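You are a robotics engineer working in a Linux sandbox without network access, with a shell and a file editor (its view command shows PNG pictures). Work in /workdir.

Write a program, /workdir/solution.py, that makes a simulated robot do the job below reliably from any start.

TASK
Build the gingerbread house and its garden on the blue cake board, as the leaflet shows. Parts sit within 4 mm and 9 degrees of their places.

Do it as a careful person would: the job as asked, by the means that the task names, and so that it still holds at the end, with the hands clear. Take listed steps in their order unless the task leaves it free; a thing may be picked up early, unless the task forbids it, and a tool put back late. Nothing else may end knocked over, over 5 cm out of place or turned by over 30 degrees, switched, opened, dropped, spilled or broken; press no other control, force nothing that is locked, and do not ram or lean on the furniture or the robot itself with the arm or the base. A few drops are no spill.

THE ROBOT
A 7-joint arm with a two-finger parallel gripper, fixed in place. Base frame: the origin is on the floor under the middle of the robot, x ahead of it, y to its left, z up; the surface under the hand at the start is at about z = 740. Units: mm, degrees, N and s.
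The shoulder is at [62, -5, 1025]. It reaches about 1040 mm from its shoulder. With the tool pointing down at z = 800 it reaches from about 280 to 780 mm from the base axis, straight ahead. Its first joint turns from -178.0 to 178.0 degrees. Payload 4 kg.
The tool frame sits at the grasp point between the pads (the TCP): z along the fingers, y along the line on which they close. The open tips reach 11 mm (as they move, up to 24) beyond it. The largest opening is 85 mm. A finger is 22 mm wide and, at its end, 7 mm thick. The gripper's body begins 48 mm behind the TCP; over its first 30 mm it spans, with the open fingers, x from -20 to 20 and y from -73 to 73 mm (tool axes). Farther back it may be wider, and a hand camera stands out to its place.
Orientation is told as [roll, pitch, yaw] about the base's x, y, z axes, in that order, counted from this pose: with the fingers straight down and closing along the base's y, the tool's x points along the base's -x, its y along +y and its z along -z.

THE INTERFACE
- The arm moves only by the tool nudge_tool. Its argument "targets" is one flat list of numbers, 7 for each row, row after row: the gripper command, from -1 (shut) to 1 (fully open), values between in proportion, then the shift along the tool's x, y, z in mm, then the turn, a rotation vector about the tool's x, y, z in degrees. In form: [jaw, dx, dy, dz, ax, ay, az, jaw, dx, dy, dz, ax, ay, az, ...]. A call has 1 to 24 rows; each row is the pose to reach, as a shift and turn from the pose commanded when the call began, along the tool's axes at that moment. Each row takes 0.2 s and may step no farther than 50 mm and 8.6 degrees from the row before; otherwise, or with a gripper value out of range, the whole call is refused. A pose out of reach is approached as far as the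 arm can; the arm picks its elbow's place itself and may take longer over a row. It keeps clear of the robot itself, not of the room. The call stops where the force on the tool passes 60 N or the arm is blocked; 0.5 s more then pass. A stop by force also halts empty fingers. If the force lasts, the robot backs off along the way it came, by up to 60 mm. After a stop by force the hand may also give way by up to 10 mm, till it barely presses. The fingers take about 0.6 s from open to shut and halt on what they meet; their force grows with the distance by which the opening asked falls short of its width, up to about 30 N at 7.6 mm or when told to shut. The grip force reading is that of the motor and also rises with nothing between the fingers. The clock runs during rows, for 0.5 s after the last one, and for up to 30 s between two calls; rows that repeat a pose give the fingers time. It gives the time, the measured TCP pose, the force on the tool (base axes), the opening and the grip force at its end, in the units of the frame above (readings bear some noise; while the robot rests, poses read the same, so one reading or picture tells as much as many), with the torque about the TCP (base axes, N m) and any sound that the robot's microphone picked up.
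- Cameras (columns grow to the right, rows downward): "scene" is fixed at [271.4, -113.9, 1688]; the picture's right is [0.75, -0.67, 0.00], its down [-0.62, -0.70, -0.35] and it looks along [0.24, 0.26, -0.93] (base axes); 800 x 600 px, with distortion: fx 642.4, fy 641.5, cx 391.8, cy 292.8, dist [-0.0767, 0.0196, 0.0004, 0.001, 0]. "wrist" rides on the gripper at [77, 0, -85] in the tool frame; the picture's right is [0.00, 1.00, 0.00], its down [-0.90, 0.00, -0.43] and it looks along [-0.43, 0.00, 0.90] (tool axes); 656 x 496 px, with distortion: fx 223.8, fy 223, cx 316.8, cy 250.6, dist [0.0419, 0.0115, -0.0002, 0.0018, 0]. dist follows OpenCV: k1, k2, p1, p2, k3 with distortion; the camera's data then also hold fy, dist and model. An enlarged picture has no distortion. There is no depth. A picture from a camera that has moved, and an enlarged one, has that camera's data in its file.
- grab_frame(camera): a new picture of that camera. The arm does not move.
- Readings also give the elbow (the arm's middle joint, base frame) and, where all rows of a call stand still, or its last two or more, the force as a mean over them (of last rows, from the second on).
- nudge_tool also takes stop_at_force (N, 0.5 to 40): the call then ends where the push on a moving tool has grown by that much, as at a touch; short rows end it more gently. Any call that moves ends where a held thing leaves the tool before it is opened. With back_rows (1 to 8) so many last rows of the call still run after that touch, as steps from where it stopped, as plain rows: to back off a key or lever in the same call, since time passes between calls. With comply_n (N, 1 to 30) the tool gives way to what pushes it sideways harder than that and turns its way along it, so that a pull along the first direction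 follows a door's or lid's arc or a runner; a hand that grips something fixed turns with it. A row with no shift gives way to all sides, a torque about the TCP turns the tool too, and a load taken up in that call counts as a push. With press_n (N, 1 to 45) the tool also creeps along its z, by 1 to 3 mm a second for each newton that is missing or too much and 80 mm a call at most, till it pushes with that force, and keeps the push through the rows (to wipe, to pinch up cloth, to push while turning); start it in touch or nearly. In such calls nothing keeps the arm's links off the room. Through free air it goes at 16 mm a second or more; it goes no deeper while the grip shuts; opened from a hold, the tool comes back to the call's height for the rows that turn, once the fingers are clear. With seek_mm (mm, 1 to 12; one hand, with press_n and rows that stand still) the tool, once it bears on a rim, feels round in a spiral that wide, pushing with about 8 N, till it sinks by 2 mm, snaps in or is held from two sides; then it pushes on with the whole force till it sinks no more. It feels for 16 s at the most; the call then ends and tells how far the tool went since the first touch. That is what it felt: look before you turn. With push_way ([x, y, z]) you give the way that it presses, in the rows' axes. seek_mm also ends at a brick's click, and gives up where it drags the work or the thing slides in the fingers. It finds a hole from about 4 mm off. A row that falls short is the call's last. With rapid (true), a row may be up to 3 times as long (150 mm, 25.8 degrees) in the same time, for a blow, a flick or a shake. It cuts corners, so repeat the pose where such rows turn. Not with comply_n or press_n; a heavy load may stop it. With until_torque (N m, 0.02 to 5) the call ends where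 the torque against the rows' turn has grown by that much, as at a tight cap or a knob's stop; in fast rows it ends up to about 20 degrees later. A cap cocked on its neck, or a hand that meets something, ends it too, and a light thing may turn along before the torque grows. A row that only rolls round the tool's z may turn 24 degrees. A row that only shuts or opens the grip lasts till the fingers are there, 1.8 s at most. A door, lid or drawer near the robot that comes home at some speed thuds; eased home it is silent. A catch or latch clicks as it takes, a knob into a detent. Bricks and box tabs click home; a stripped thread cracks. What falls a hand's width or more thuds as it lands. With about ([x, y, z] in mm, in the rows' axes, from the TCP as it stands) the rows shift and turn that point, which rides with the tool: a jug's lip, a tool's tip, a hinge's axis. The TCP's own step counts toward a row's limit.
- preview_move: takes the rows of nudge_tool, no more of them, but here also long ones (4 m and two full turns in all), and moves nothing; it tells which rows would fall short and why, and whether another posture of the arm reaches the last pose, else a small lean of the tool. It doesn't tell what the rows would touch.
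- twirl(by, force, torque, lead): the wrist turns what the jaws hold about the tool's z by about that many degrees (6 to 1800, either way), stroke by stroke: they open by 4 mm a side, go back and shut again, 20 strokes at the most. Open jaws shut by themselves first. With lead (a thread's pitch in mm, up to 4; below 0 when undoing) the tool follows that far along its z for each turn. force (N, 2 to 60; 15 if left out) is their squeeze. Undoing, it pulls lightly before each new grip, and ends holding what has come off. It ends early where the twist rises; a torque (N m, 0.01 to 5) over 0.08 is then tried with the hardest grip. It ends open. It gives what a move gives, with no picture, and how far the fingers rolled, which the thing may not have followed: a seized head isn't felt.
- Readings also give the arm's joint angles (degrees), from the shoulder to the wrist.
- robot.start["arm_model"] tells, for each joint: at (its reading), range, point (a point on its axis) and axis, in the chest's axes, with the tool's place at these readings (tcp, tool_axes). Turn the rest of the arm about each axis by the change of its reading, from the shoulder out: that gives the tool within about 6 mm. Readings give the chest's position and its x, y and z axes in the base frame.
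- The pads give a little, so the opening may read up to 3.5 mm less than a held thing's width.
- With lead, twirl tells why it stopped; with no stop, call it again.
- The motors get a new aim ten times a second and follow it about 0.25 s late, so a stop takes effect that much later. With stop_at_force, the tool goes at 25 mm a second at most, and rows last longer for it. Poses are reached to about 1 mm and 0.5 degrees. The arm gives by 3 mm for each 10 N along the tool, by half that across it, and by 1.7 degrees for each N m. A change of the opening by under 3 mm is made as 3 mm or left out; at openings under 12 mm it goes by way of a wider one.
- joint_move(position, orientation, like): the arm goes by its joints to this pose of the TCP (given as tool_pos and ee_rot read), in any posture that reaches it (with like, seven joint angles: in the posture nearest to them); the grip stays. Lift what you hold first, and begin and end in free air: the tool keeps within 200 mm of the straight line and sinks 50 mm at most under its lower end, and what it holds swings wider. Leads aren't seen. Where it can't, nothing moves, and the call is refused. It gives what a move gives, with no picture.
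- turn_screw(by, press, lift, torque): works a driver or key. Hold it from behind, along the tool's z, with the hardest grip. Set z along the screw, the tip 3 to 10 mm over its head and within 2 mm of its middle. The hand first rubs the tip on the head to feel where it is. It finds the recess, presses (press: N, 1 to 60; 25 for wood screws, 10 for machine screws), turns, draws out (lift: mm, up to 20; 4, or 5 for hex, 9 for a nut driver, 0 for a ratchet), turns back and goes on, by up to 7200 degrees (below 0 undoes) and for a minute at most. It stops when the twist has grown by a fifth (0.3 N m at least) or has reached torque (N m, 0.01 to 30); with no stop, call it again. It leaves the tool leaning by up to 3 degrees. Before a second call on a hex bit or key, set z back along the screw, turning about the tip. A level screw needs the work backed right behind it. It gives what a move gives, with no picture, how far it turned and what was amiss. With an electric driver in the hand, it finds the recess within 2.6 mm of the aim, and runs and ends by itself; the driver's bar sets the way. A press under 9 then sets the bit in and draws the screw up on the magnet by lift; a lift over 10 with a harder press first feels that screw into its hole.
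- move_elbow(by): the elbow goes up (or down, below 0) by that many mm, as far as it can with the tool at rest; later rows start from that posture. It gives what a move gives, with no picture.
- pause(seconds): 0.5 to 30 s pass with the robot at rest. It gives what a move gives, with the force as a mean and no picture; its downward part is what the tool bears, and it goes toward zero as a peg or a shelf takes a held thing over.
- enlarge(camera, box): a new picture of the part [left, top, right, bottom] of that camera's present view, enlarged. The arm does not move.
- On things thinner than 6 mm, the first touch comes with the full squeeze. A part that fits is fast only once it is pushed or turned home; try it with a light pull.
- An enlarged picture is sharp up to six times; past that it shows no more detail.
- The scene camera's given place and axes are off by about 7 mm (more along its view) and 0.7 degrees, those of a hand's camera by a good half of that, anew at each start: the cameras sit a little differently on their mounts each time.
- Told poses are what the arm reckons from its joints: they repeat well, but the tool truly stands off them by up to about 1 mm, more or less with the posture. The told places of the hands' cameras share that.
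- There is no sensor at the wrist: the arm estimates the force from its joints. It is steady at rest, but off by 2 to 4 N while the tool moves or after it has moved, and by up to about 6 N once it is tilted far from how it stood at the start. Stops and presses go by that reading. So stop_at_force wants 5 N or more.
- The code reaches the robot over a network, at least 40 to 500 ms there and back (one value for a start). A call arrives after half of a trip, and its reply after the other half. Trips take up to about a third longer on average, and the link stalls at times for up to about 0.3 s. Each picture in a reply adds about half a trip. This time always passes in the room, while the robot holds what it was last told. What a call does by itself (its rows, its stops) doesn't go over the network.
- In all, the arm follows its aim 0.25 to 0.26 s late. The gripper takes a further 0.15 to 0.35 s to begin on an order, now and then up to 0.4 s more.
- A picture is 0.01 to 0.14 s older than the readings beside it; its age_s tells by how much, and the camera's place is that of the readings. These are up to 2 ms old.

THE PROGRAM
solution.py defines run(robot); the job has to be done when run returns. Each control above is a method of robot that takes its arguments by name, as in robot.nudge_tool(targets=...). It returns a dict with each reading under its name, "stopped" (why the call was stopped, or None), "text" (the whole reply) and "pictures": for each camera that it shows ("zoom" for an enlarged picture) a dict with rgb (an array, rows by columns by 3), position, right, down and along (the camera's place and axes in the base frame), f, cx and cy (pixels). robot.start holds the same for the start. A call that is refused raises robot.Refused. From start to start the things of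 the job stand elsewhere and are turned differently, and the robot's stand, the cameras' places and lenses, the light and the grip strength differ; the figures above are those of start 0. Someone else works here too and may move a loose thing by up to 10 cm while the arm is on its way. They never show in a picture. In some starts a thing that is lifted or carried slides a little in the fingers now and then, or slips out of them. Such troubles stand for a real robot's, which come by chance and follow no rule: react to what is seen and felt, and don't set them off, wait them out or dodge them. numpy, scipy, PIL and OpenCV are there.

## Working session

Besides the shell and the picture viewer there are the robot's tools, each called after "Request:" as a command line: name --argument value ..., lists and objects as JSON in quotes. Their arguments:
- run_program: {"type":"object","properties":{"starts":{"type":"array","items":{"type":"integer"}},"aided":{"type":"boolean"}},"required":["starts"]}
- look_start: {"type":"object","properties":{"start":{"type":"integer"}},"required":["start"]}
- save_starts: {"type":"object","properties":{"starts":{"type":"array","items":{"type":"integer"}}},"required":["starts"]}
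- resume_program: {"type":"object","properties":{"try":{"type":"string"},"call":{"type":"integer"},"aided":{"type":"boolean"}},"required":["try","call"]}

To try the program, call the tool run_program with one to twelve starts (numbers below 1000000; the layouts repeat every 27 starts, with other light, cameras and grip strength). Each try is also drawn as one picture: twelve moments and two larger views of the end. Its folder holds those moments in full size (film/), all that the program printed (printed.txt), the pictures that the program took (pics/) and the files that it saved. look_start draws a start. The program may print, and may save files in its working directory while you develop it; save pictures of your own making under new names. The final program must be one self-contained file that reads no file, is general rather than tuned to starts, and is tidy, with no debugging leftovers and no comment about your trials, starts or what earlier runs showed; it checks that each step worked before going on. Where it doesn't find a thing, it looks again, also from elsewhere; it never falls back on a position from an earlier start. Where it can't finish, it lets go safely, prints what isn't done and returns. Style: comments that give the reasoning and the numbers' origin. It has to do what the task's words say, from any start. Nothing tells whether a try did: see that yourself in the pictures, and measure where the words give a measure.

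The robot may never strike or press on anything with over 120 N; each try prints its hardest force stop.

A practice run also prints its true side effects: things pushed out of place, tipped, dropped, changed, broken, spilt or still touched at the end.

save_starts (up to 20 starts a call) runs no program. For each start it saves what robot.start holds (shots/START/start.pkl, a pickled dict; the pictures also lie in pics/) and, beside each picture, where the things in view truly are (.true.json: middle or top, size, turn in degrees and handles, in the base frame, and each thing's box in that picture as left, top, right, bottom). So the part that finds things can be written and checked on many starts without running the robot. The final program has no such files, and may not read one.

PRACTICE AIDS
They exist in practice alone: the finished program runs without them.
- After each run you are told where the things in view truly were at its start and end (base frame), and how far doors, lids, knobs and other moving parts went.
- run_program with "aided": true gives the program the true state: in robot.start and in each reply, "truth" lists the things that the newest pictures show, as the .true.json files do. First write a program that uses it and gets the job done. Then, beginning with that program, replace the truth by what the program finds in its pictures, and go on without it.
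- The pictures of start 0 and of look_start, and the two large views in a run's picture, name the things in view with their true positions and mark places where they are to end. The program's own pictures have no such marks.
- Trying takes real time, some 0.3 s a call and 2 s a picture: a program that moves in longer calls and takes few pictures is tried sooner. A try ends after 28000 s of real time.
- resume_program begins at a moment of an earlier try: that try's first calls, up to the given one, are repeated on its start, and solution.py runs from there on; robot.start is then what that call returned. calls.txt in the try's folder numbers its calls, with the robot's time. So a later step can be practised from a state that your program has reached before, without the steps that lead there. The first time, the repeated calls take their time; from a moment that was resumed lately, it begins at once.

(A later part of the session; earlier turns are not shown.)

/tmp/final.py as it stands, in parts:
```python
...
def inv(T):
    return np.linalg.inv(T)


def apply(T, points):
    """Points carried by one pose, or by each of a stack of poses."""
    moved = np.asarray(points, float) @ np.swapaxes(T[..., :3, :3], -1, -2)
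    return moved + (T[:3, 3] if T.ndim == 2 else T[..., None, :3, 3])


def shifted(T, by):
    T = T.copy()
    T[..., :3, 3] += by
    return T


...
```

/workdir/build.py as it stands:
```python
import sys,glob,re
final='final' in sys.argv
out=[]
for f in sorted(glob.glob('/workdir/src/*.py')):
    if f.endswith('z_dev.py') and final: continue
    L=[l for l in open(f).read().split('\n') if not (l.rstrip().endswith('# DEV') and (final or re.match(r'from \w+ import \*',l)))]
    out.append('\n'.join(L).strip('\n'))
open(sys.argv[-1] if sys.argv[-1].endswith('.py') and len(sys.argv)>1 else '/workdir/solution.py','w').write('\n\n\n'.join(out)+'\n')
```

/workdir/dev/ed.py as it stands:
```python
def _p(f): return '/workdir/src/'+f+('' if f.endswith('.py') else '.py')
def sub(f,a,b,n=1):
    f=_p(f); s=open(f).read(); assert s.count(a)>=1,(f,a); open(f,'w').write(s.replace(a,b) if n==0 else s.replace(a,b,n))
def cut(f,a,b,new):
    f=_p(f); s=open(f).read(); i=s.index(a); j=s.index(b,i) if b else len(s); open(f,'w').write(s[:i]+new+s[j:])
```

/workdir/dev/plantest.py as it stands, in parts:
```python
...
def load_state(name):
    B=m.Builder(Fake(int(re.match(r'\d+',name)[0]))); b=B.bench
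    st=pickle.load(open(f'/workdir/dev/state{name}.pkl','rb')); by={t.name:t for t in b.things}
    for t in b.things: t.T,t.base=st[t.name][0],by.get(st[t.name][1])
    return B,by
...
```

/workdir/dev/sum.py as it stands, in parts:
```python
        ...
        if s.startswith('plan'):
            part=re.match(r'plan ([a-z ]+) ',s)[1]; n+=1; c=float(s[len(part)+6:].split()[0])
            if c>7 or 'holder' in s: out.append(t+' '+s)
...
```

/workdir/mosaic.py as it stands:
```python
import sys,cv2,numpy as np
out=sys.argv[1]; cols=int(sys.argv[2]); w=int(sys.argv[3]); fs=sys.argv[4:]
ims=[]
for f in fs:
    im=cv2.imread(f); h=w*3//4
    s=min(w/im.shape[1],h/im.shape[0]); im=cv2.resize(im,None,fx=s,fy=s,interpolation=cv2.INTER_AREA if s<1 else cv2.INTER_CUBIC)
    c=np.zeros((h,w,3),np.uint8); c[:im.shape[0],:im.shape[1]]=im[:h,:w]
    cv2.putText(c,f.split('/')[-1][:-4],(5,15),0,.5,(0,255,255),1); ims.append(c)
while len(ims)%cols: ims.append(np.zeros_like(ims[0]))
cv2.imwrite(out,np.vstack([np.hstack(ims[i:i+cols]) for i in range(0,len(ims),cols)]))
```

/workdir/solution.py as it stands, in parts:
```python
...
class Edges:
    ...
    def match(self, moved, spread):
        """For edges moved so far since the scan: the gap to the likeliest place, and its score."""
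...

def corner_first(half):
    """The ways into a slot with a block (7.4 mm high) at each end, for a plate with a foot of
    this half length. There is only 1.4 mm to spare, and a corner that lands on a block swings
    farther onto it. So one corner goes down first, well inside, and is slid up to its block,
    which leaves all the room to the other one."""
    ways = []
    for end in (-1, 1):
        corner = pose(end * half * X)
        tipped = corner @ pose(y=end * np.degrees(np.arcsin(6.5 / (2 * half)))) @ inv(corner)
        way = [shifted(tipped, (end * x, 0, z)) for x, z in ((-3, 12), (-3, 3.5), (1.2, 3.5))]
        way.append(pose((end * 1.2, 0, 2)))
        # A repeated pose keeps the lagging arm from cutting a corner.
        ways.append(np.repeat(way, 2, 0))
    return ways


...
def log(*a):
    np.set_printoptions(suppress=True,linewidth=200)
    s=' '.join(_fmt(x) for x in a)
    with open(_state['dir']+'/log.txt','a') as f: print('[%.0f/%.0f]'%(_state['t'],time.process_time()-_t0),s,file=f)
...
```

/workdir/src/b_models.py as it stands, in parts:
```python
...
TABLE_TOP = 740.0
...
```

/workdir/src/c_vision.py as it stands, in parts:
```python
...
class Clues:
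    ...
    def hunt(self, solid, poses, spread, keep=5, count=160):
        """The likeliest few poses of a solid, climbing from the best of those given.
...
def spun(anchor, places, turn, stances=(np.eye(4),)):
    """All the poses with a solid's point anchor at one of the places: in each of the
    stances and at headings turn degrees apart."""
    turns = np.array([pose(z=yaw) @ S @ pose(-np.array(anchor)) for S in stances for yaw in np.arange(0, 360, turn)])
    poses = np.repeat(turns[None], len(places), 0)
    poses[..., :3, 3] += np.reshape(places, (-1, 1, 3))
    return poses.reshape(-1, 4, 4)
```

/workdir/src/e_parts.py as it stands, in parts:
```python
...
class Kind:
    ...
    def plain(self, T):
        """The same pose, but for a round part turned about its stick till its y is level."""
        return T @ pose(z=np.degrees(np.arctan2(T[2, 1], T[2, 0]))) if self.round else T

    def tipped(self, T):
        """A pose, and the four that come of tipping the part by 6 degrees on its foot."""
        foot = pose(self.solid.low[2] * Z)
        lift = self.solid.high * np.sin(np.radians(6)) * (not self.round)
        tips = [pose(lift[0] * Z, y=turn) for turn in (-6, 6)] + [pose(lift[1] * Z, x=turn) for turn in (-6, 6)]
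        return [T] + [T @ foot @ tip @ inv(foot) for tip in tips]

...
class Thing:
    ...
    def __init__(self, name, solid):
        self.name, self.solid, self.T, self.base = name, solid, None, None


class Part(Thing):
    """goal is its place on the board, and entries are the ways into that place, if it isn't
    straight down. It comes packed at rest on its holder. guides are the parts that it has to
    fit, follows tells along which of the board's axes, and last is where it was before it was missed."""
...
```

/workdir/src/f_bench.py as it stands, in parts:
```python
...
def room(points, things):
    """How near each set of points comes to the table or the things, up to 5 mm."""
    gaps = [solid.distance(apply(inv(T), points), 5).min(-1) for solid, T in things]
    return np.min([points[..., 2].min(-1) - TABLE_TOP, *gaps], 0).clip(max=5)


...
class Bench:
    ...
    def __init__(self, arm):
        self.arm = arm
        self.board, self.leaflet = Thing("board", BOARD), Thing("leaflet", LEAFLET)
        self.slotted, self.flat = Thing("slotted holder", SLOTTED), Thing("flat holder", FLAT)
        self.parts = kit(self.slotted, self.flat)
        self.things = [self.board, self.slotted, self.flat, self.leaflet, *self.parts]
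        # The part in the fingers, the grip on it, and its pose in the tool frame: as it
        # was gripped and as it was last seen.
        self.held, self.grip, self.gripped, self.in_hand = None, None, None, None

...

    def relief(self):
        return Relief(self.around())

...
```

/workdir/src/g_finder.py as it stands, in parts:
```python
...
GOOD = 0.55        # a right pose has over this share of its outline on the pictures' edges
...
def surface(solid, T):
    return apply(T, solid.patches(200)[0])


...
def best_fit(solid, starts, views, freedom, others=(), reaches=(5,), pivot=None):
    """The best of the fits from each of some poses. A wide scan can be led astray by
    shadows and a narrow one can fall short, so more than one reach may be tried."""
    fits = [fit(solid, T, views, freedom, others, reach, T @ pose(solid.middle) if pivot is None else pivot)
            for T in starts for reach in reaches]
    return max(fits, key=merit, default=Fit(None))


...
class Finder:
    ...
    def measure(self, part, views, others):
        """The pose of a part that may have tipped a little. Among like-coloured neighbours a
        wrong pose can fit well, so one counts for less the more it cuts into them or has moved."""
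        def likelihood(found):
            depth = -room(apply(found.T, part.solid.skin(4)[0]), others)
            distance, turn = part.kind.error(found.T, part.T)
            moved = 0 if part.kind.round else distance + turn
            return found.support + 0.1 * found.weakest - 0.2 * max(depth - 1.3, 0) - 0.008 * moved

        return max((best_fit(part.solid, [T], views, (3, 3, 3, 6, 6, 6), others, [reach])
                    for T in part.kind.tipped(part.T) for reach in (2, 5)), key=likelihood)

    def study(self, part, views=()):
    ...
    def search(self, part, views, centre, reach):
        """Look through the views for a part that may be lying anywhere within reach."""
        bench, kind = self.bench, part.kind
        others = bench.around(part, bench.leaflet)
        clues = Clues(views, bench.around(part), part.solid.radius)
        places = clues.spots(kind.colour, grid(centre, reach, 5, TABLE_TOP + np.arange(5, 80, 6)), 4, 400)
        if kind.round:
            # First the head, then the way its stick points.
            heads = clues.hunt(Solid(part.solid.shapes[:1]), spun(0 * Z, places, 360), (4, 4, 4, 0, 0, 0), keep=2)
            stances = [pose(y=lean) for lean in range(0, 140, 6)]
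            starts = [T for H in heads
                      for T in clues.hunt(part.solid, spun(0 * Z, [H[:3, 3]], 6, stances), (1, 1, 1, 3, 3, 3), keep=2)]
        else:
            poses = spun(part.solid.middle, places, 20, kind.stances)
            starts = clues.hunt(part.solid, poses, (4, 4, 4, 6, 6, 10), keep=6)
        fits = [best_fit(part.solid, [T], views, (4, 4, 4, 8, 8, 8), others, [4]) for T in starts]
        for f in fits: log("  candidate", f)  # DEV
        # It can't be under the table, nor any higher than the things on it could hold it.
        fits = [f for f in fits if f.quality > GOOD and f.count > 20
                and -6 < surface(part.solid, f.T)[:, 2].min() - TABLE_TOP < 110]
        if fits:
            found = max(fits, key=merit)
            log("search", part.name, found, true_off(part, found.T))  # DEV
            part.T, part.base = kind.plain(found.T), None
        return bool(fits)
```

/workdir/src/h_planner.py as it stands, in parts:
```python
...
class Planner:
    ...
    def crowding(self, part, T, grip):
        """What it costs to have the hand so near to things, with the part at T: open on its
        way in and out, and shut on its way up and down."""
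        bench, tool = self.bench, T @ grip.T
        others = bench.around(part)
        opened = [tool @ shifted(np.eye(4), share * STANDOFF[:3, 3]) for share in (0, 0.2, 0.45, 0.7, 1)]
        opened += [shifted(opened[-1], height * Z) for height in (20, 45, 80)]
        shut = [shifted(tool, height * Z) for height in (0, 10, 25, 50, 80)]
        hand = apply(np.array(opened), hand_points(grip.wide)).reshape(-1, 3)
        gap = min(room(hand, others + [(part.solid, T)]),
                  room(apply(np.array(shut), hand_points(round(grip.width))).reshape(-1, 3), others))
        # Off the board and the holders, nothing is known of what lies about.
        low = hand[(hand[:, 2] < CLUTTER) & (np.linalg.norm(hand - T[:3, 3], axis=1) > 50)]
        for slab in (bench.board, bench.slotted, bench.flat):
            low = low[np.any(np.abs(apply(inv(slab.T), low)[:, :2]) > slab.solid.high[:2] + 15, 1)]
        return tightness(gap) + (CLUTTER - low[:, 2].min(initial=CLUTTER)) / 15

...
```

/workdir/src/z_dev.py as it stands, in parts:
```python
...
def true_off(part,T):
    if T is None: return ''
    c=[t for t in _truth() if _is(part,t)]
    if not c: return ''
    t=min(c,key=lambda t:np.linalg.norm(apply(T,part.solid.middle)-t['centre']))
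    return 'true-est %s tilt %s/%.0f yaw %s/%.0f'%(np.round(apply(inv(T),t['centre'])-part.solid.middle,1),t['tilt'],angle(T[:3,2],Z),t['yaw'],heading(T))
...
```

```bash
cd /workdir && cat > dev/landings.py <<'E'
import glob,re,collections,sys
tab=collections.defaultdict(lambda:[0,0,[]])
for f in sorted(glob.glob('/workdir/runs/0*/log.txt')):
    d=f.split('/')[-2]
    if int(d[:3])<int(sys.argv[1]): continue
    cf='corner_first' in open(f.replace('log.txt','solution.py')).read()
    part=None
    for l in open(f):
        s=l[l.index(']')+2:] if ']' in l else ''
        if s.startswith('plan'):
            m=re.match(r'plan ([a-z ]+) ',s); part=m[1] if m and 'board' in s else None
        elif s.startswith('left ') and s[5].isdigit() and part:
            a=s.split(); k=part.replace('left ','').replace('right ','')
            bad=float(a[1])>3.3 or float(a[2])>(7.5 if 'lolli' in part else 3)
            t=tab[k,cf]; t[0]+=1; t[1]+=bad
            if bad: t[2].append(d.replace('_start',':')+' '+(s[s.index('TRUE')+5:].strip() if 'TRUE' in s else '%s/%s'%(a[1],a[2])))
for k in sorted(tab): print(k,tab[k][:2],'; '.join(tab[k][2])[:600])
E
python dev/landings.py 24
```

```text
('chimney', False) [21, 4] 024:0 [1.  0.5 1. ] tilt 0; 024:2 [ 0.9 -1.   2. ] tilt 5; 024:3 [ 0.7 -0.3  1. ] tilt 0; 026:49 [-1.4  0.3  1.2] tilt 4
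('chimney', True) [19, 0] 
('door gable', False) [20, 4] 025:30 [-1.6 -0.3  3. ] tilt 4; 025:30 [-2.3  0.4  4. ] tilt 4; 026:29 [ 2.2 -0.2  4. ] tilt 4; 033:71 [2.6 0.2 4. ] tilt 4
('door gable', True) [19, 0] 
('fence', False) [25, 5] 026:27 [0.3 0.2 3.4] tilt 6; 026:29 [ 1.3 -0.9  3.4] tilt 6; 033:60 [-1.  -1.2  3.4] tilt 6; 033:60 [-0.9 -0.9  3.4] tilt 6; 033:60 [ 0.1 -0.   3.4] tilt 6
('fence', True) [38, 0] 
('figure', False) [13, 3] 024:2 [-5.   0.6  3.1] tilt 11; 024:3 [-4.2  0.9  4.1] tilt 11; 026:29 [ 4.1 -0.3  2.1] tilt 11
('figure', True) [19, 0] 
('forked tree half', False) [21, 6] 024:0 [ 1.4 -0.1  3.8] tilt 7; 024:2 [0.2 0.3 3.8] tilt 7; 024:3 [0.3 0.4 3.8] tilt 7; 025:30 [-0.7 -0.3  3. ] tilt 7; 026:27 [0.4 0.6 3. ] tilt 7; 033:71 [0.1 0.1 3. ] tilt 7
('forked tree half', True) [19, 0] 
('pointed tree half', False) [15, 0] 
('pointed tree half', True) [19, 0] 
('red lollipop', False) [16, 2] 024:44 [ 4.5 -3.   4. ] tilt 10; 033:71 [  80.9 -180.   -30.6] tilt 80
('red lollipop', True) [21, 1] 036:67 [  58.7 -201.2  -30.6] tilt 80
('roof', False) [32, 0] 
('roof', True) [38, 0] 
('side piece', False) [32, 0] 
('side piece', True) [39, 3] 037:104 [-0.1 -0.1  0. ] tilt 0; 039:102 [-0.3  2.3  0. ] tilt 0; 039:99 [0.5 1.3 0. ] tilt 0
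('window gable', False) [19, 3] 026:34 [-1.3 -0.4  4. ] tilt 4; 033:71 [2.7 0.6 4. ] tilt 4; 033:71 [2.8 0.6 4. ] tilt 4
('window gable', True) [21, 2] 039:102 [-0.1  0.4  3. ] tilt 4; 039:81 [0.7 0.2 3. ] tilt 4
('yellow lollipop', False) [14, 1] 024:3 [-2.4  2.4  1. ] tilt 6
('yellow lollipop', True) [20, 0] 
```

```bash
cd /workdir && awk -F'[][/]' '$2>=222 && $2<=300' runs/039_start99/log.txt | grep -v "   arm" | grep -v "confirm \(.*roof\|chim\|.*tree\|.*lolli\|fig\|.*fence\)"| cut -c1-190; ls runs/039_start99/pics | sed -n '1,200p' | grep png | tr '\n' ' ' | cut -c1-900
```

```text
[223/40] seated 0.47 0.17
[227/40] MOVED gingerbread side piece [512.0, 203.0, 785.0] 178.00 0 pic 30
[233/40] board q0.72/0.46 s0.48 n449 at [460.2 247.8 753.8] ypr [-91.6   0.    0. ]
[233/40] board q0.65/0.00 s0.40 n71 at [461.4 248.  754. ] ypr [-91.6  -0.   -0. ]
[233/41] study right side piece q0.41/0.00 s0.31 n74 at [512.7 203.1 754.5] ypr [-1.8  0.7  1. ] true-est [-1.   0.4 -0.5] tilt 0/1 yaw 178.0/-2
[233/42]   candidate q0.43/0.22 s0.17 n62 at [519.9 198.8 750.6] ypr [-1.8 -8.  -2.7]
[233/42]   candidate q0.28/0.00 s0.15 n59 at [512.1 199.4 754.3] ypr [178.1   0.1   2.4]
[233/42]   candidate q0.22/0.00 s0.15 n68 at [490.3 200.5 758.2] ypr [177.8  -0.    5.1]
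[233/42]   candidate q0.63/0.00 s0.35 n65 at [475.2 203.  748.2] ypr [-6.3  0.4 -2.5]
[233/42]   candidate q0.21/0.00 s0.06 n42 at [471.3 208.2 762.2] ypr [165.    4.    7.8]
[233/42]   candidate q0.13/0.09 s0.03 n38 at [467.  191.  753.4] ypr [-160.9   -8.5   -1.2]
[233/42] search right side piece q0.63/0.00 s0.35 n65 at [475.2 203.  748.2] ypr [-6.3  0.4 -2.5] true-est [36.4  2.4  6.2] tilt 0/3 yaw 178.0/-6
[233/42] left 36.60 5.30 TRUE [0.5 1.3 0. ] tilt 0
[248/43] study right side piece q0.31/0.00 s0.26 n130 at [471.4 202.6 753.1] ypr [-1.8 -0.2 -0.4] true-est [40.6  1.4  0.8] tilt 0/0 yaw 178.0/-2
[248/44]   candidate q0.98/1.00 s0.62 n36 at [518.5 251.7 705.2] ypr [177.9   0.8 -12. ]
[248/44]   candidate q0.94/0.00 s0.43 n39 at [506.2 240.3 706.5] ypr [-0.9  1.2  2.8]
[248/44]   candidate q0.68/0.68 s0.45 n34 at [528.1 152.8 708.8] ypr [179.6   1.7  12.5]
[248/44]   candidate q0.81/0.00 s0.59 n39 at [504.  242.9 717.3] ypr [177.6   0.9 -12.3]
[248/44]   candidate q0.87/0.87 s0.57 n28 at [530.7 249.3 709.4] ypr [179.7  -1.9 -13.1]
[248/44]   candidate q0.88/0.88 s0.56 n26 at [525.5 152.4 702.6] ypr [-4.3  3.5 -8.7]
[263/46] study right side piece q0.29/0.00 s0.24 n232 at [475.5 201.3 753.2] ypr [-1.9 -0.2 -1.6] true-est [36.5  2.   0.7] tilt 0/2 yaw 178.0/-2
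[263/48]   candidate q0.26/0.24 s0.08 n67 at [523.9 235.3 710.5] ypr [-174.1    8.2    5.8]
[263/48]   candidate q0.12/0.12 s0.01 n4 at [503.2 210.5 750.7] ypr [169.2  -9.3 100.5]
[263/48]   candidate q0.00/0.00 s0.00 n0 at [507.2 215.4 743. ] ypr [143.4   9.7  94.9]
[263/48]   candidate q0.21/0.00 s0.05 n67 at [500.1 238.2 706.9] ypr [-157.7  -10.1    1.7]
[263/48]   candidate q0.45/0.00 s0.36 n71 at [513.7 252.2 717.3] ypr [ 5.   8.7 20.3]
[263/48]   candidate q0.22/0.00 s0.08 n78 at [506.7 233.  723.3] ypr [ 9.4 -4.9  2.9]
[263/48] SETBACK right side piece it isn't where it was
[276/49] board q0.91/0.88 s0.67 n4641 at [460.3 247.5 754. ] ypr [-91.6  -0.   -0. ]
[276/49] slotted holder q0.81/0.60 s0.56 n811 at [489.  486.7 749.9] ypr [-1.2 -0.  -0. ]
[276/49] flat holder q0.83/0.75 s0.59 n1696 at [462.5  30.4 750.1] ypr [-0.2  0.   0. ]
[276/50] confirm window gable q0.95/0.82 s0.78 n295 at [552.1 244.7 753.7] ypr [88.4  0.1 -0.2]
[276/50] confirm door gable q0.72/0.47 s0.53 n416 at [474.1 247.  754. ] ypr [88.3  0.  -0.3]
[276/50] confirm left side piece q0.97/0.00 s0.82 n113 at [515.6 290.8 753.9] ypr [-1.7 -0.1  0.9]
[276/53]   candidate q0.89/0.82 s0.69 n111 at [517.9 202.2 753.5] ypr [178.3  -0.4  -0.6]
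[276/53]   candidate q0.83/0.67 s0.67 n130 at [500.7 202.7 753.5] ypr [-1.7 -0.2  0.6]
[276/53]   candidate q0.43/0.21 s0.12 n79 at [561.7 228.6 758.5] ypr [ 63.2 -15.7 -19.6]
[276/53]   candidate q0.44/0.29 s0.23 n92 at [557.4 213.6 755.8] ypr [-123.1   -4.1   16.7]
[276/53]   candidate q0.82/0.57 s0.65 n153 at [501.1 202.1 753.3] ypr [178.4   0.3  -0.1]
[276/53]   candidate q0.00/0.00 s0.00 n0 at [563.5 238.2 743.1] ypr [-98.6  -1.7  12.1]
[276/53] search right side piece q0.89/0.82 s0.69 n111 at [517.9 202.2 753.5] ypr [178.3  -0.4  -0.6] true-est [ 6.1 -1.   0.5] tilt 0/1 yaw 178.0/178
[291/53] board q0.73/0.53 s0.40 n236 at [460.5 246.8 754.1] ypr [-91.6   0.   -0. ]
[291/54] board q0.72/0.00 s0.51 n32 at [460.4 248.  754. ] ypr [-91.6   0.   -0. ]
[291/54] study right side piece q0.94/0.03 s0.80 n80 at [513.  201.7 754.3] ypr [178.3   0.    0.1] true-est [ 1.  -1.2 -0.3] tilt 0/0 yaw 178.0/178
[291/55] plan left roof 1.26 board w 17.70 tilts 0.54 38.00
[296/55] take true-est [ 0.  1. -0.] tilt 0/0 yaw 0.0/-0
000_scene.png 000_wrist.png 006_zoom.png 008_zoom.png 011_zoom.png 014_zoom.png 017_zoom.png 021_zoom.png 027_zoom.png 030_zoom.png 032_zoom.png 035_zoom.png 037_zoom.png 044_zoom.png 049_zoom.png 052_zoom.png 057_zoom.png 059_zoom.png 062_zoom.png 067_zoom.png 069_zoom.png 074_zoom.png 077_zoom.png 079_zoom.png 084_zoom.png 087_zoom.png 093_zoom.png 095_zoom.png 098_zoom.png 104_zoom.png 106_zoom.png 112_zoom.png 114_zoom.png 118_zoom.png 120_zoom.png 124_zoom.png 126_zoom.png 129_zoom.png 131_zoom.png 133_zoom.png 136_zoom.png 138_zoom.png 140_zoom.png 149_zoom.png 151_zoom.png 156_zoom.png 158_zoom.png 160_zoom.png 170_zoom.png 173_zoom.png 177_zoom.png 179_zoom.png 181_zoom.png 188_zoom.png 190_zoom.png 194_zoom.png 197_zoom.png 199_zoom.png 203_zoom.png 205_zoom.png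 210_zoom.png 212_zoom.png 214_zoom.png 222_zoom.png 224_zoom.png 228_zoom.png 230_zoom.png 233_zoom.png 237_zoom.png 2
```

```bash
cd /workdir && awk -F'[][/]' '$2>=222 && $2<=300' runs/039_start102/log.txt | grep -v "   arm" | cut -c1-190; cat replay.py
```

```text
[222/40] hold q0.81/0.00 s0.47 n43 [-0.56  0.08 -0.19 -0.05  0.08 -0.05] true-est [-0.2  0.8  0.7] tilt 0/0 yaw -139.0/41
[222/40] board q0.83/0.68 s0.54 n716 at [317.7 463.3 753.7] ypr [-49.1   0.    0. ]
[222/40] confirm window gable q0.91/0.76 s0.53 n108 at [386.5 523.2 753.9] ypr [130.9  -0.1  -0.2]
[222/40] confirm door gable q0.47/0.03 s0.27 n99 at [328.1 472.  754.2] ypr [130.8  -0.1  -0.1]
[224/40] hold q0.78/0.00 s0.46 n44 [-0.67  0.07 -0.25 -0.06  0.14 -0.06] true-est [ 0.8  0.8 -0.1] tilt 0/0 yaw -139.0/41
[224/40] board q0.82/0.61 s0.56 n581 at [317.7 463.2 753.8] ypr [-49.1   0.    0. ]
[224/40] confirm window gable q0.92/0.80 s0.56 n98 at [386.4 523.1 753.9] ypr [130.9  -0.1  -0.1]
[224/40] confirm door gable q0.64/0.03 s0.33 n92 at [328.1 472.  754.3] ypr [130.8  -0.   -0.1]
[224/40] off by 0.55 0.18
[233/41] seated 0.39 0.26
[236/41] MOVED gingerbread side piece [329.0, 532.0, 785.0] -139.00 0 pic 35
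[240/41] board q0.76/0.57 s0.45 n540 at [317.7 463.1 753.8] ypr [-49.1   0.    0. ]
[240/41] board q0.78/0.56 s0.42 n301 at [317.8 463.5 753.9] ypr [-49.1   0.   -0. ]
[240/42] study left side piece q0.90/0.69 s0.61 n70 at [327.3 534.  754.4] ypr [41.2 -0.3  3.1] true-est [ 0.1 -1.  -0.3] tilt 0/3 yaw -139.0/41
[240/42] left 3.62 3.17 TRUE [-0.3  2.3  0. ] tilt 0
[255/43] board q0.79/0.59 s0.35 n267 at [317.5 463.8 754. ] ypr [-49.   0.  -0.]
[255/43] board q0.85/0.54 s0.54 n70 at [316.8 462.6 754. ] ypr [-49.1   0.    0. ]
[255/44] study left side piece q0.92/0.00 s0.48 n82 at [327.7 534.5 754.3] ypr [41.  -0.1  3.4] true-est [-0.6 -0.9 -0.2] tilt 0/3 yaw -139.0/41
[255/44] plan left side piece 0.25 board w 7.00 tilts 15.48 15.00
[264/44] confirm left side piece q0.99/0.98 s0.50 n44 at [327.5 534.2 754.3] ypr [41.1 -0.1  3.4]
[264/44] take true-est [-0.3 -0.8 -0.2] tilt 0/3 yaw -139.0/41
[268/44] pinch 7.00 0.75 7.20 3.40
[271/44] hold q0.61/0.00 s0.24 n30 [-0.16 -0.23 -0.52  0.13  0.09  0.34] true-est [-2.5  0.2 -0.1] tilt 0/0 yaw -139.0/41
[271/44] board q0.83/0.71 s0.54 n513 at [317.6 463.3 753.9] ypr [-49.1  -0.    0. ]
[271/44] confirm window gable q0.70/0.40 s0.48 n115 at [386.3 523.1 753.8] ypr [130.5  -0.1  -0. ]
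[271/44] confirm door gable q0.32/0.00 s0.23 n58 at [328.2 472.1 754.2] ypr [130.8  -0.1  -0.1]
[274/44] hold q0.66/0.00 s0.23 n33 [-0.14 -0.27 -0.51  0.13  0.09  0.34] true-est [-2.4  0.2 -0.2] tilt 0/0 yaw -139.0/41
[274/45] board q0.80/0.72 s0.49 n488 at [317.6 463.  753.9] ypr [-49.1  -0.   -0. ]
[274/45] confirm window gable q0.67/0.34 s0.46 n107 at [386.4 522.6 753.9] ypr [130.6  -0.1  -0. ]
[274/45] confirm door gable q0.30/0.01 s0.22 n56 at [328.1 471.7 754.2] ypr [130.8  -0.1  -0.1]
[274/45] off by 1.28 0.37
[282/45] seated 1.44 0.17
[285/45] MOVED gingerbread side piece [327.0, 530.0, 785.0] -139.00 0 pic 42
[293/45] board q0.80/0.71 s0.51 n495 at [317.6 463.  753.8] ypr [-49.1  -0.    0. ]
[293/45] board q0.87/0.61 s0.53 n69 at [316.9 462.5 754. ] ypr [-49.1  -0.    0. ]
[293/46] study left side piece q0.98/0.96 s0.44 n91 at [328.1 530.7 754.1] ypr [40.9  0.   0.7] true-est [-1.3  0.5 -0.1] tilt 0/1 yaw -139.0/41
[293/46] left 0.42 0.66 TRUE [-0.1 -0.6  0. ] tilt 0
[293/46] plan right side piece 0.00 board w 7.00 tilts 0.08 0.00
import sys,pickle,os,glob,subprocess,importlib.util,traceback,json,numpy as np
def load():
    p='/tmp/sol_%d.py'%os.getpid(); subprocess.run(['python','/workdir/build.py',p]); sp=importlib.util.spec_from_file_location('sol',p); m=importlib.util.module_from_spec(sp); sp.loader.exec_module(m); return m
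class End(BaseException): pass
class Replay:
    replay=True
    class Refused(Exception): pass
    def __init__(s,d,limit=10**9):
        s.f=open(d+'/tape.txt'); s.n=0; s.limit=limit
        s.pics=sorted(glob.glob(d+'/pics/*.png'),key=lambda p:int(os.path.basename(p).split('_')[0]))
        s.start=s.fill(json.loads(s.f.readline()))
    def fill(s,r):
        import cv2
        for cam,p in (r.get('pictures') or {}).items():
            f=next((f for f in s.pics if f.endswith('_'+cam+'.png')),None)
            if f is None: raise End('pictures ended')
            s.pics.remove(f)
            for k in ('position','right','down','along','dist'):
                if k in p: p[k]=np.array(p[k])
            p['rgb']=np.ascontiguousarray(cv2.imread(f)[...,::-1])
        return r
    def __getattr__(s,name):
        def call(**kw):
            l=s.f.readline()
            if not l: raise End('tape ended')
            n,r=json.loads(l)
            s.n+=1
            if s.n>s.limit: raise End('limit')
            if n!=name: raise End('diverged at call %d: %s vs %s'%(s.n,name,n))
            if isinstance(r,str): raise s.Refused(r)
            s.m._state['truth']=r.get('truth') or s.m._state.get('truth')
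            return s.fill(r)
        return call
def truth(start):
    th=[]
    for c in ('scene','wrist'):
        for t in json.load(open(f'/workdir/shots/{start%27}/pics/000_{c}.true.json'))['things']:
            if not any(u['name']==t['name'] and u['centre']==t['centre'] for u in th): th.append(t)
    return th
def replay(d,show=True,limit=10**9,m=None):
    m=m or load(); o=d+'/re'; os.makedirs(o,exist_ok=True)
    for f in glob.glob(o+'/*'): os.remove(f)
    m._state.update(dir=o,show=show,n=0)
    Replay.m=m
    try: m.run(Replay(d,limit))
    except End as e: print(e)
    return m
if __name__=='__main__': replay(sys.argv[1].rstrip('/'),limit=int(sys.argv[2]) if len(sys.argv)>2 else 10**9)
```

```bash
cd /workdir && (python replay.py runs/039_start99 125 & python replay.py runs/039_start102 125; wait); ls runs/039_start99/re runs/039_start102/re | grep "study_.*side"
```

```text
Traceback (most recent call last):
  File "/workdir/replay.py", line 48, in <module>
    if __name__=='__main__': replay(sys.argv[1].rstrip('/'),limit=int(sys.argv[2]) if len(sys.argv)>2 else 10**9)
                             ~~~~~~^^^^^^^^^^^^^^^^^^^^^^^^^^^^^^^^^^^^^^^^^^^^^^^^^^^^^^^^^^^^^^^^^^^^^^^^^^^^^^
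  File "/workdir/replay.py", line 45, in replay
    try: m.run(Replay(d,limit))
         ~~~~~^^^^^^^^^^^^^^^^^
  File "/tmp/sol_25377.py", line 2289, in run
    builder.build()
    ~~~~~~~~~~~~~^^
  File "/tmp/sol_25377.py", line 2249, in build
    self.survey()
    ~~~~~~~~~~~^^
  File "/tmp/sol_25377.py", line 2239, in survey
    return self.finder.survey()
           ~~~~~~~~~~~~~~~~~~^^
  File "/tmp/sol_25377.py", line 1627, in survey
    show("overview", views, bench.around(bench.leaflet) + [(LEAFLET, bench.leaflet.T)])  # DEV
    ~~~~^^^^^^^^^^^^^^^^^^^^^^^^^^^^^^^^^^^^^^^^^^^^^^^^^^^^^^^^^^^^^^^^^^^^^^^^^^^^^^^
  File "/tmp/sol_25377.py", line 2345, in show
    e=Edges(s,T,w,o)
  File "/tmp/sol_25377.py", line 604, in __init__
    colour = np.concatenate([np.full(len(p), c) for c, p, _, _ in found])
ValueError: need at least one array to concatenate
Traceback (most recent call last):
  File "/workdir/replay.py", line 48, in <module>
    if __name__=='__main__': replay(sys.argv[1].rstrip('/'),limit=int(sys.argv[2]) if len(sys.argv)>2 else 10**9)
                             ~~~~~~^^^^^^^^^^^^^^^^^^^^^^^^^^^^^^^^^^^^^^^^^^^^^^^^^^^^^^^^^^^^^^^^^^^^^^^^^^^^^^
  File "/workdir/replay.py", line 45, in replay
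    try: m.run(Replay(d,limit))
         ~~~~~^^^^^^^^^^^^^^^^^
  File "/tmp/sol_25376.py", line 2289, in run
    builder.build()
    ~~~~~~~~~~~~~^^
  File "/tmp/sol_25376.py", line 2249, in build
    self.survey()
    ~~~~~~~~~~~^^
  File "/tmp/sol_25376.py", line 2239, in survey
    return self.finder.survey()
           ~~~~~~~~~~~~~~~~~~^^
  File "/tmp/sol_25376.py", line 1627, in survey
    show("overview", views, bench.around(bench.leaflet) + [(LEAFLET, bench.leaflet.T)])  # DEV
    ~~~~^^^^^^^^^^^^^^^^^^^^^^^^^^^^^^^^^^^^^^^^^^^^^^^^^^^^^^^^^^^^^^^^^^^^^^^^^^^^^^^
  File "/tmp/sol_25376.py", line 2345, in show
    e=Edges(s,T,w,o)
  File "/tmp/sol_25376.py", line 604, in __init__
    colour = np.concatenate([np.full(len(p), c) for c, p, _, _ in found])
ValueError: need at least one array to concatenate
```

```bash
cd /workdir && sed -i 's/ + \[(LEAFLET, bench.leaflet.T)\])  # DEV/)  # DEV/' src/g_finder.py && (python replay.py runs/039_start99 125 & python replay.py runs/039_start102 125; wait); ls runs/039_start99/re runs/039_start102/re | grep "study_.*side"
```

```text
limit
right side piece: it isn't where it was
limit
035_study_left_side_piece.jpg
036_study_left_side_piece.jpg
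037_study_left_side_piece.jpg
038_study_left_side_piece.jpg
042_study_left_side_piece.jpg
043_study_left_side_piece.jpg
025_study_left_side_piece.jpg
026_study_left_side_piece.jpg
030_study_right_side_piece.jpg
031_study_right_side_piece.jpg
032_study_right_side_piece.jpg
033_study_right_side_piece.jpg
034_study_right_side_piece.jpg
035_study_right_side_piece.jpg
039_study_right_side_piece.jpg
040_study_right_side_piece.jpg
```

```bash
cd /workdir && python mosaic.py /tmp/m.jpg 2 656 runs/039_start99/re/03[01]_study_right* runs/039_start102/re/03[56]_study_left*
```

```text
(no output)
```

View /tmp/m.jpg

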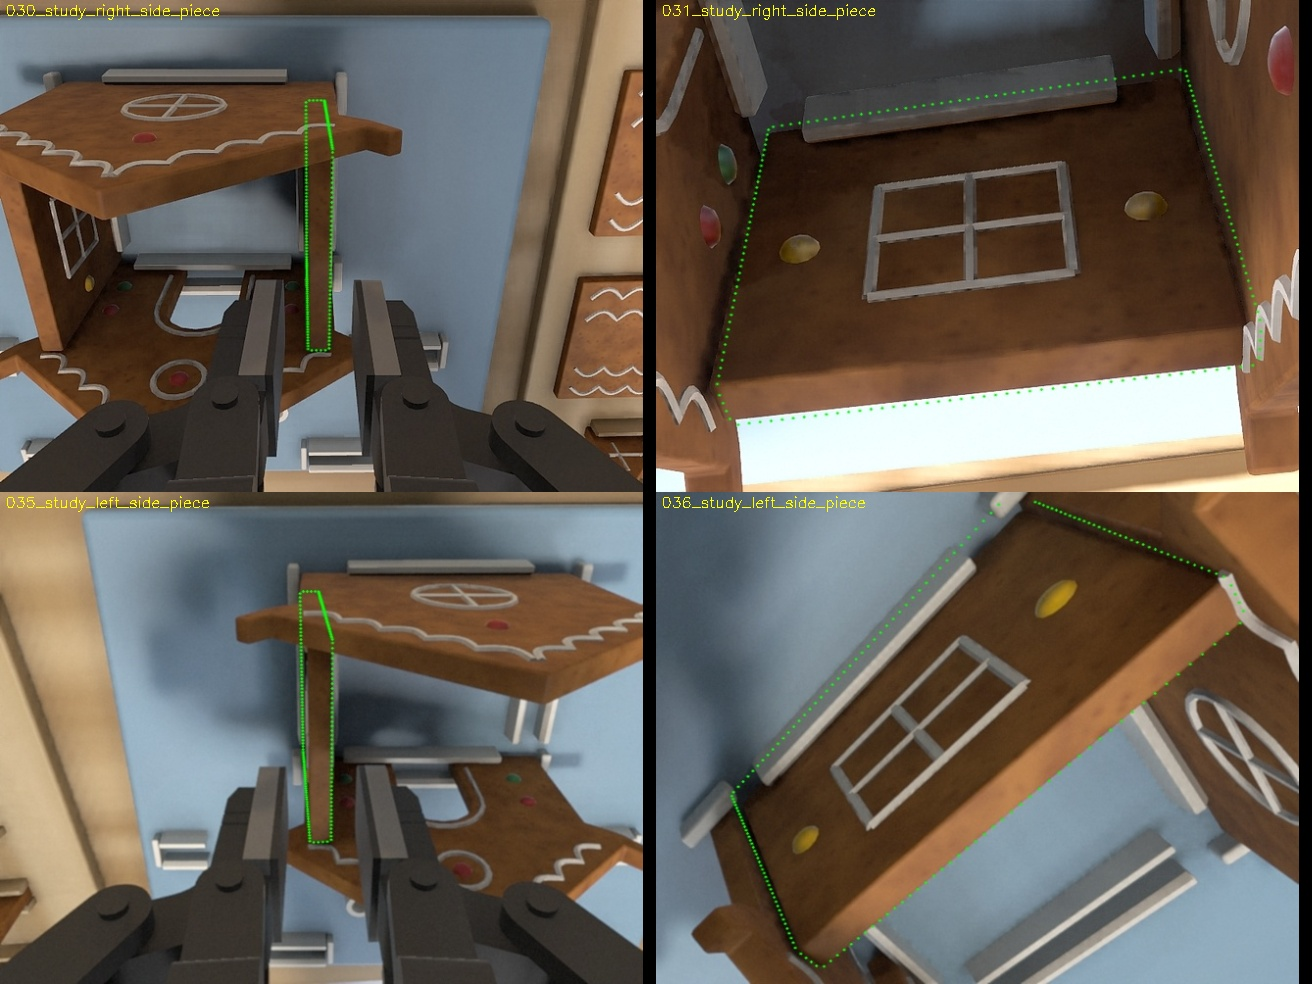

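```bash
cd /workdir && python - <<'E'
import sys; sys.path.insert(0,'/workdir/dev')
from ed import *
# things know what is over them
sub('e_parts.py','''        self.name, self.solid, self.T, self.base = name, solid, None, None
''','''        self.name, self.solid, self.T, self.base = name, solid, None, None

    def under(self, points, margin=0.0):
        """Which points a slab lies under, if it were wider by a margin on all sides."""
        return np.all(np.abs(apply(inv(self.T), points)[:, :2]) < self.solid.high[:2] + margin, 1)
''')
sub('h_planner.py','''        for slab in (bench.board, bench.slotted, bench.flat):
            low = low[np.any(np.abs(apply(inv(slab.T), low)[:, :2]) > slab.solid.high[:2] + 15, 1)]
''','''        for slab in bench.slabs:
            low = low[~slab.under(low, 15)]
''')
sub('f_bench.py','''        self.things = [self.board, self.slotted, self.flat, self.leaflet, *self.parts]
''','''        self.slabs = [self.board, self.slotted, self.flat]
        self.things = [*self.slabs, self.leaflet, *self.parts]
''')
sub('f_bench.py','''    def relief(self):
''','''    def ground(self, points):
        """These points, let down on the table or on the slab that is under them."""
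        points = np.c_[points[:, :2], np.full(len(points), TABLE_TOP)]
        for slab in self.slabs:
            points[slab.under(points), 2] = slab.T[2, 3]
        return points

    def relief(self):
''')
sub('g_finder.py','''        return max((best_fit(part.solid, [T], views, (3, 3, 3, 6, 6, 6), others, [reach])
                    for T in part.kind.tipped(part.T) for reach in (2, 5)), key=likelihood)
''','''        fits = [best_fit(part.solid, [T], views, (3, 3, 3, 6, 6, 6), others, [reach])
                for T in part.kind.tipped(part.T) for reach in (2, 5)]
        # Rails hide a plate's foot, but they also keep it from going sideways.
        if part.kind.flat:
            fits.append(best_fit(part.solid, [part.T], views, (1.5, 0.4, 0.4, 1, 0.5, 1), others, (1.5, 3), part.T))
        for f in fits: log("  measure", f, likelihood(f), true_off(part, f.T))  # DEV
        return max(fits, key=likelihood)
''')
cut('g_finder.py','''            poses = spun(part.solid.middle, places, 20, kind.stances)''',None,'''            # Most often it rests level on the table or a slab, but it may also lean on something.
            middle = part.solid.middle
            level = [shifted(S, -apply(S, middle) * [1, 1, 0]) for S in kind.stances]
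            starts = clues.hunt(part.solid, spun(0 * Z, bench.ground(places), 15, level), (4, 4, 0, 0, 0, 8), keep=4)
            starts += clues.hunt(part.solid, spun(middle, places, 20, kind.stances), (4, 4, 4, 6, 6, 10), keep=6)
        fits = [best_fit(part.solid, [T], views, (4, 4, 4, 8, 8, 8), others, [4]) for T in starts]
        for f in fits: log("  candidate", f, room(surface(part.solid, f.T), others))  # DEV
        # It can't be in the table or in other things, nor any higher than these could hold it.
        fits = [f for f in fits if f.quality > GOOD and f.count > 20 and room(surface(part.solid, f.T), others) > -4
                and surface(part.solid, f.T)[:, 2].min() < TABLE_TOP + 110]
        if fits:
            found = max(fits, key=merit)
            log("search", part.name, found, true_off(part, found.T))  # DEV
            part.T, part.base = kind.plain(found.T), None
        return bool(fits)
''')
E
(python replay.py runs/039_start81 100 & python replay.py runs/039_start102 100; wait); python replay.py runs/039_start99 100; grep -A12 "candidate" runs/039_start81/re/log.txt | grep "^\[303" | cut -c1-170; grep "^\[240" runs/039_start102/re/log.txt | cut -c1-190;  grep "^\[233" runs/039_start99/re/log.txt | cut -c1-190
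```

```text
right side piece: the arm fell short of its aim: no reason given
limit
limit
right side piece: the arm fell short of its aim: no reason given
right side piece: the arm fell short of its aim: no reason given
diverged at call 93: nudge_tool vs enlarge
[240/65]    arm [258.2, 489.1, 870.4] [0.3, -20.1, -100.3] o17.6 g0.0 F[1.3, 0.9, 3.0] q[78, 54, 20, 58, -10, 89, 18]   [ 0.29 -0.22 -0.39 -0.2  -0.1   0.28]
[240/65] board q0.76/0.57 s0.45 n540 at [317.7 463.1 753.8] ypr [-49.1   0.    0. ]
[240/65] board q0.78/0.56 s0.42 n301 at [317.8 463.5 753.9] ypr [-49.1   0.   -0. ]
[240/66]   measure q0.89/0.51 s0.56 n64 at [328.2 531.7 754.4] ypr [41.1 -0.1  0.9] 0.60 true-est [ 0.8  0.2 -0.4] tilt 0/1 yaw -139.0/41
[240/66]   measure q0.90/0.69 s0.61 n70 at [327.3 534.  754.4] ypr [41.2 -0.3  3.1] 0.61 true-est [ 0.1 -1.  -0.3] tilt 0/3 yaw -139.0/41
[240/66]   measure q0.90/0.00 s0.60 n70 at [323.5 530.2 754.5] ypr [41.2 -0.4  2.8] 0.11 true-est [ 5.5 -0.8 -0.5] tilt 0/3 yaw -139.0/41
[240/66]   measure q0.88/0.65 s0.58 n72 at [326.5 533.8 754.7] ypr [41.2 -0.2  3.4] 0.59 true-est [ 0.8 -1.2 -0.6] tilt 0/3 yaw -139.0/41
[240/66]   measure q0.87/0.29 s0.55 n61 at [329.2 532.6 754.5] ypr [41.2 -0.2  0.9] 0.56 true-est [-0.4  0.2 -0.5] tilt 0/1 yaw -139.0/41
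[240/66]   measure q0.91/0.74 s0.60 n76 at [327.7 534.3 754.7] ypr [41.1 -0.2  3. ] 0.60 true-est [-0.4 -1.  -0.6] tilt 0/3 yaw -139.0/41
[240/66]   measure q0.73/0.06 s0.20 n46 at [329.7 529.  754.6] ypr [40.8  0.5 -8.1] 0.10 true-est [ 1.2 -1.6 -0.5] tilt 0/8 yaw -139.0/41
[240/66]   measure q0.73/0.08 s0.20 n47 at [329.9 529.2 754.7] ypr [41.   0.2 -8.1] 0.13 true-est [ 1.1 -1.6 -0.6] tilt 0/8 yaw -139.0/41
[240/66]   measure q0.09/0.00 s0.04 n40 at [328.5 530.9 754.7] ypr [39.9 -0.   5.6] -0.03 true-est [ 1.1  3.5 -0.9] tilt 0/6 yaw -139.0/40
[240/66]   measure q0.86/0.64 s0.54 n83 at [326.8 532.8 754.3] ypr [41.2 -0.3  2.6] 0.47 true-est [ 1.3 -0.6 -0.2] tilt 0/3 yaw -139.0/41
[240/66]   measure q0.93/0.76 s0.61 n71 at [328.6 531.2 754.2] ypr [41.1 -0.   0.4] 0.68 true-est [ 0.8  0.5 -0.2] tilt 0/0 yaw -139.0/41
[240/66] study left side piece q0.93/0.76 s0.61 n71 at [328.6 531.2 754.2] ypr [41.1 -0.   0.4] true-est [ 0.8  0.5 -0.2] tilt 0/0 yaw -139.0/41
[240/66] left 0.83 0.38 TRUE [-0.3  2.3  0. ] tilt 0
[240/66] plan right side piece 0.00 board w 7.00 tilts 0.08 0.00
[233/55]    arm [509.8, 191.3, 860.2] [0.1, -20.0, -100.2] o17.6 g0.0 F[0.3, -2.4, -0.4] q[28, 44, -7, 80, 20, 72, 37]   [ 0.63 -0.42 -0.12 -0.03 -0.    0.19]
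[233/55] board q0.72/0.46 s0.48 n449 at [460.2 247.8 753.8] ypr [-91.6   0.    0. ]
[233/56] board q0.65/0.00 s0.40 n71 at [461.4 248.  754. ] ypr [-91.6  -0.   -0. ]
[233/56]   measure q0.43/0.00 s0.30 n77 at [512.  203.  753.8] ypr [-1.6 -0.6  1. ] 0.28 true-est [0.3 0.6 0.2] tilt 0/1 yaw 178.0/-2
[233/56]   measure q0.42/0.00 s0.29 n78 at [512.1 202.8 753.7] ypr [-1.5 -0.7  0.8] 0.28 true-est [0.2 0.7 0.3] tilt 0/1 yaw 178.0/-2
[233/56]   measure q0.38/0.00 s0.28 n77 at [509.9 200.3 754.9] ypr [-1.6 -1.9 -1.7] -0.05 true-est [ 3.   1.9 -0.9] tilt 0/3 yaw 178.0/-2
[233/56]   measure q0.39/0.02 s0.26 n72 at [511.9 202.9 754. ] ypr [-1.6 -0.6  0.9] 0.25 true-est [ 0.4  0.5 -0. ] tilt 0/1 yaw 178.0/-2
[233/56]   measure q0.41/0.00 s0.31 n74 at [512.7 203.1 754.5] ypr [-1.8  0.7  1. ] 0.28 true-est [-1.   0.4 -0.5] tilt 0/1 yaw 178.0/-2
[233/56]   measure q0.36/0.00 s0.27 n73 at [513.  202.9 754.1] ypr [-1.7 -0.5  0.8] 0.25 true-est [-0.7  0.5 -0.1] tilt 0/1 yaw 178.0/-2
[233/56]   measure q0.81/0.00 s0.23 n55 at [511.1 199.8 754.6] ypr [-1.5  0.4 -8.5] 0.04 true-est [ 0.6 -1.3 -0.4] tilt 0/8 yaw 178.0/-2
[233/56]   measure q0.94/0.80 s0.24 n51 at [512.  199.9 747.4] ypr [-0.7 -0.4 -2.4] -0.64 true-est [0.3 1.5 6.7] tilt 0/2 yaw 178.0/-1
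[233/56]   measure q0.04/0.00 s0.02 n79 at [512.4 202.5 754.4] ypr [-2.5 -1.1  3.3] -0.02 true-est [ 0.1  2.2 -0.5] tilt 0/3 yaw 178.0/-3
[233/56]   measure q0.38/0.00 s0.27 n70 at [512.2 203.  753.5] ypr [-1.5 -0.6  1.2] 0.25 true-est [0.1 0.6 0.5] tilt 0/1 yaw 178.0/-2
[233/56]   measure q0.39/0.00 s0.30 n71 at [511.4 202.3 754.1] ypr [-1.8 -0.1  0.2] 0.30 true-est [ 0.6  0.9 -0.1] tilt 0/0 yaw 178.0/-2
[233/56] study right side piece q0.39/0.00 s0.30 n71 at [511.4 202.3 754.1] ypr [-1.8 -0.1  0.2] true-est [ 0.6  0.9 -0.1] tilt 0/0 yaw 178.0/-2
[233/59]   candidate q0.18/0.00 s0.10 n54 at [500.2 200.  754.1] ypr [-1.2 -1.2 -2.1] -3.46
[233/59]   candidate q0.37/0.00 s0.28 n71 at [513.  202.9 753.9] ypr [178.4   0.6  -0.9] -0.51
[233/59]   candidate q0.14/0.00 s0.11 n48 at [497.6 202.5 753.9] ypr [178.5   0.8  -0.1] -2.28
[233/59]   candidate q0.38/0.00 s0.29 n74 at [524.6 202.5 754. ] ypr [-1.7 -0.4  0.9] -2.87
[233/59]   candidate q0.43/0.22 s0.17 n62 at [519.9 198.8 750.6] ypr [-1.8 -8.  -2.7] -5.19
[233/59]   candidate q0.28/0.00 s0.15 n59 at [512.1 199.4 754.3] ypr [178.1   0.1   2.4] -1.40
[233/59]   candidate q0.22/0.00 s0.15 n68 at [490.3 200.5 758.2] ypr [177.8  -0.    5.1] -3.18
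[233/59]   candidate q0.63/0.00 s0.35 n65 at [475.2 203.  748.2] ypr [-6.3  0.4 -2.5] -4.67
[233/59]   candidate q0.21/0.00 s0.06 n42 at [471.3 208.2 762.2] ypr [165.    4.    7.8] -2.93
[233/59]   candidate q0.13/0.09 s0.03 n38 at [467.  191.  753.4] ypr [-160.9   -8.5   -1.2] -2.59
```

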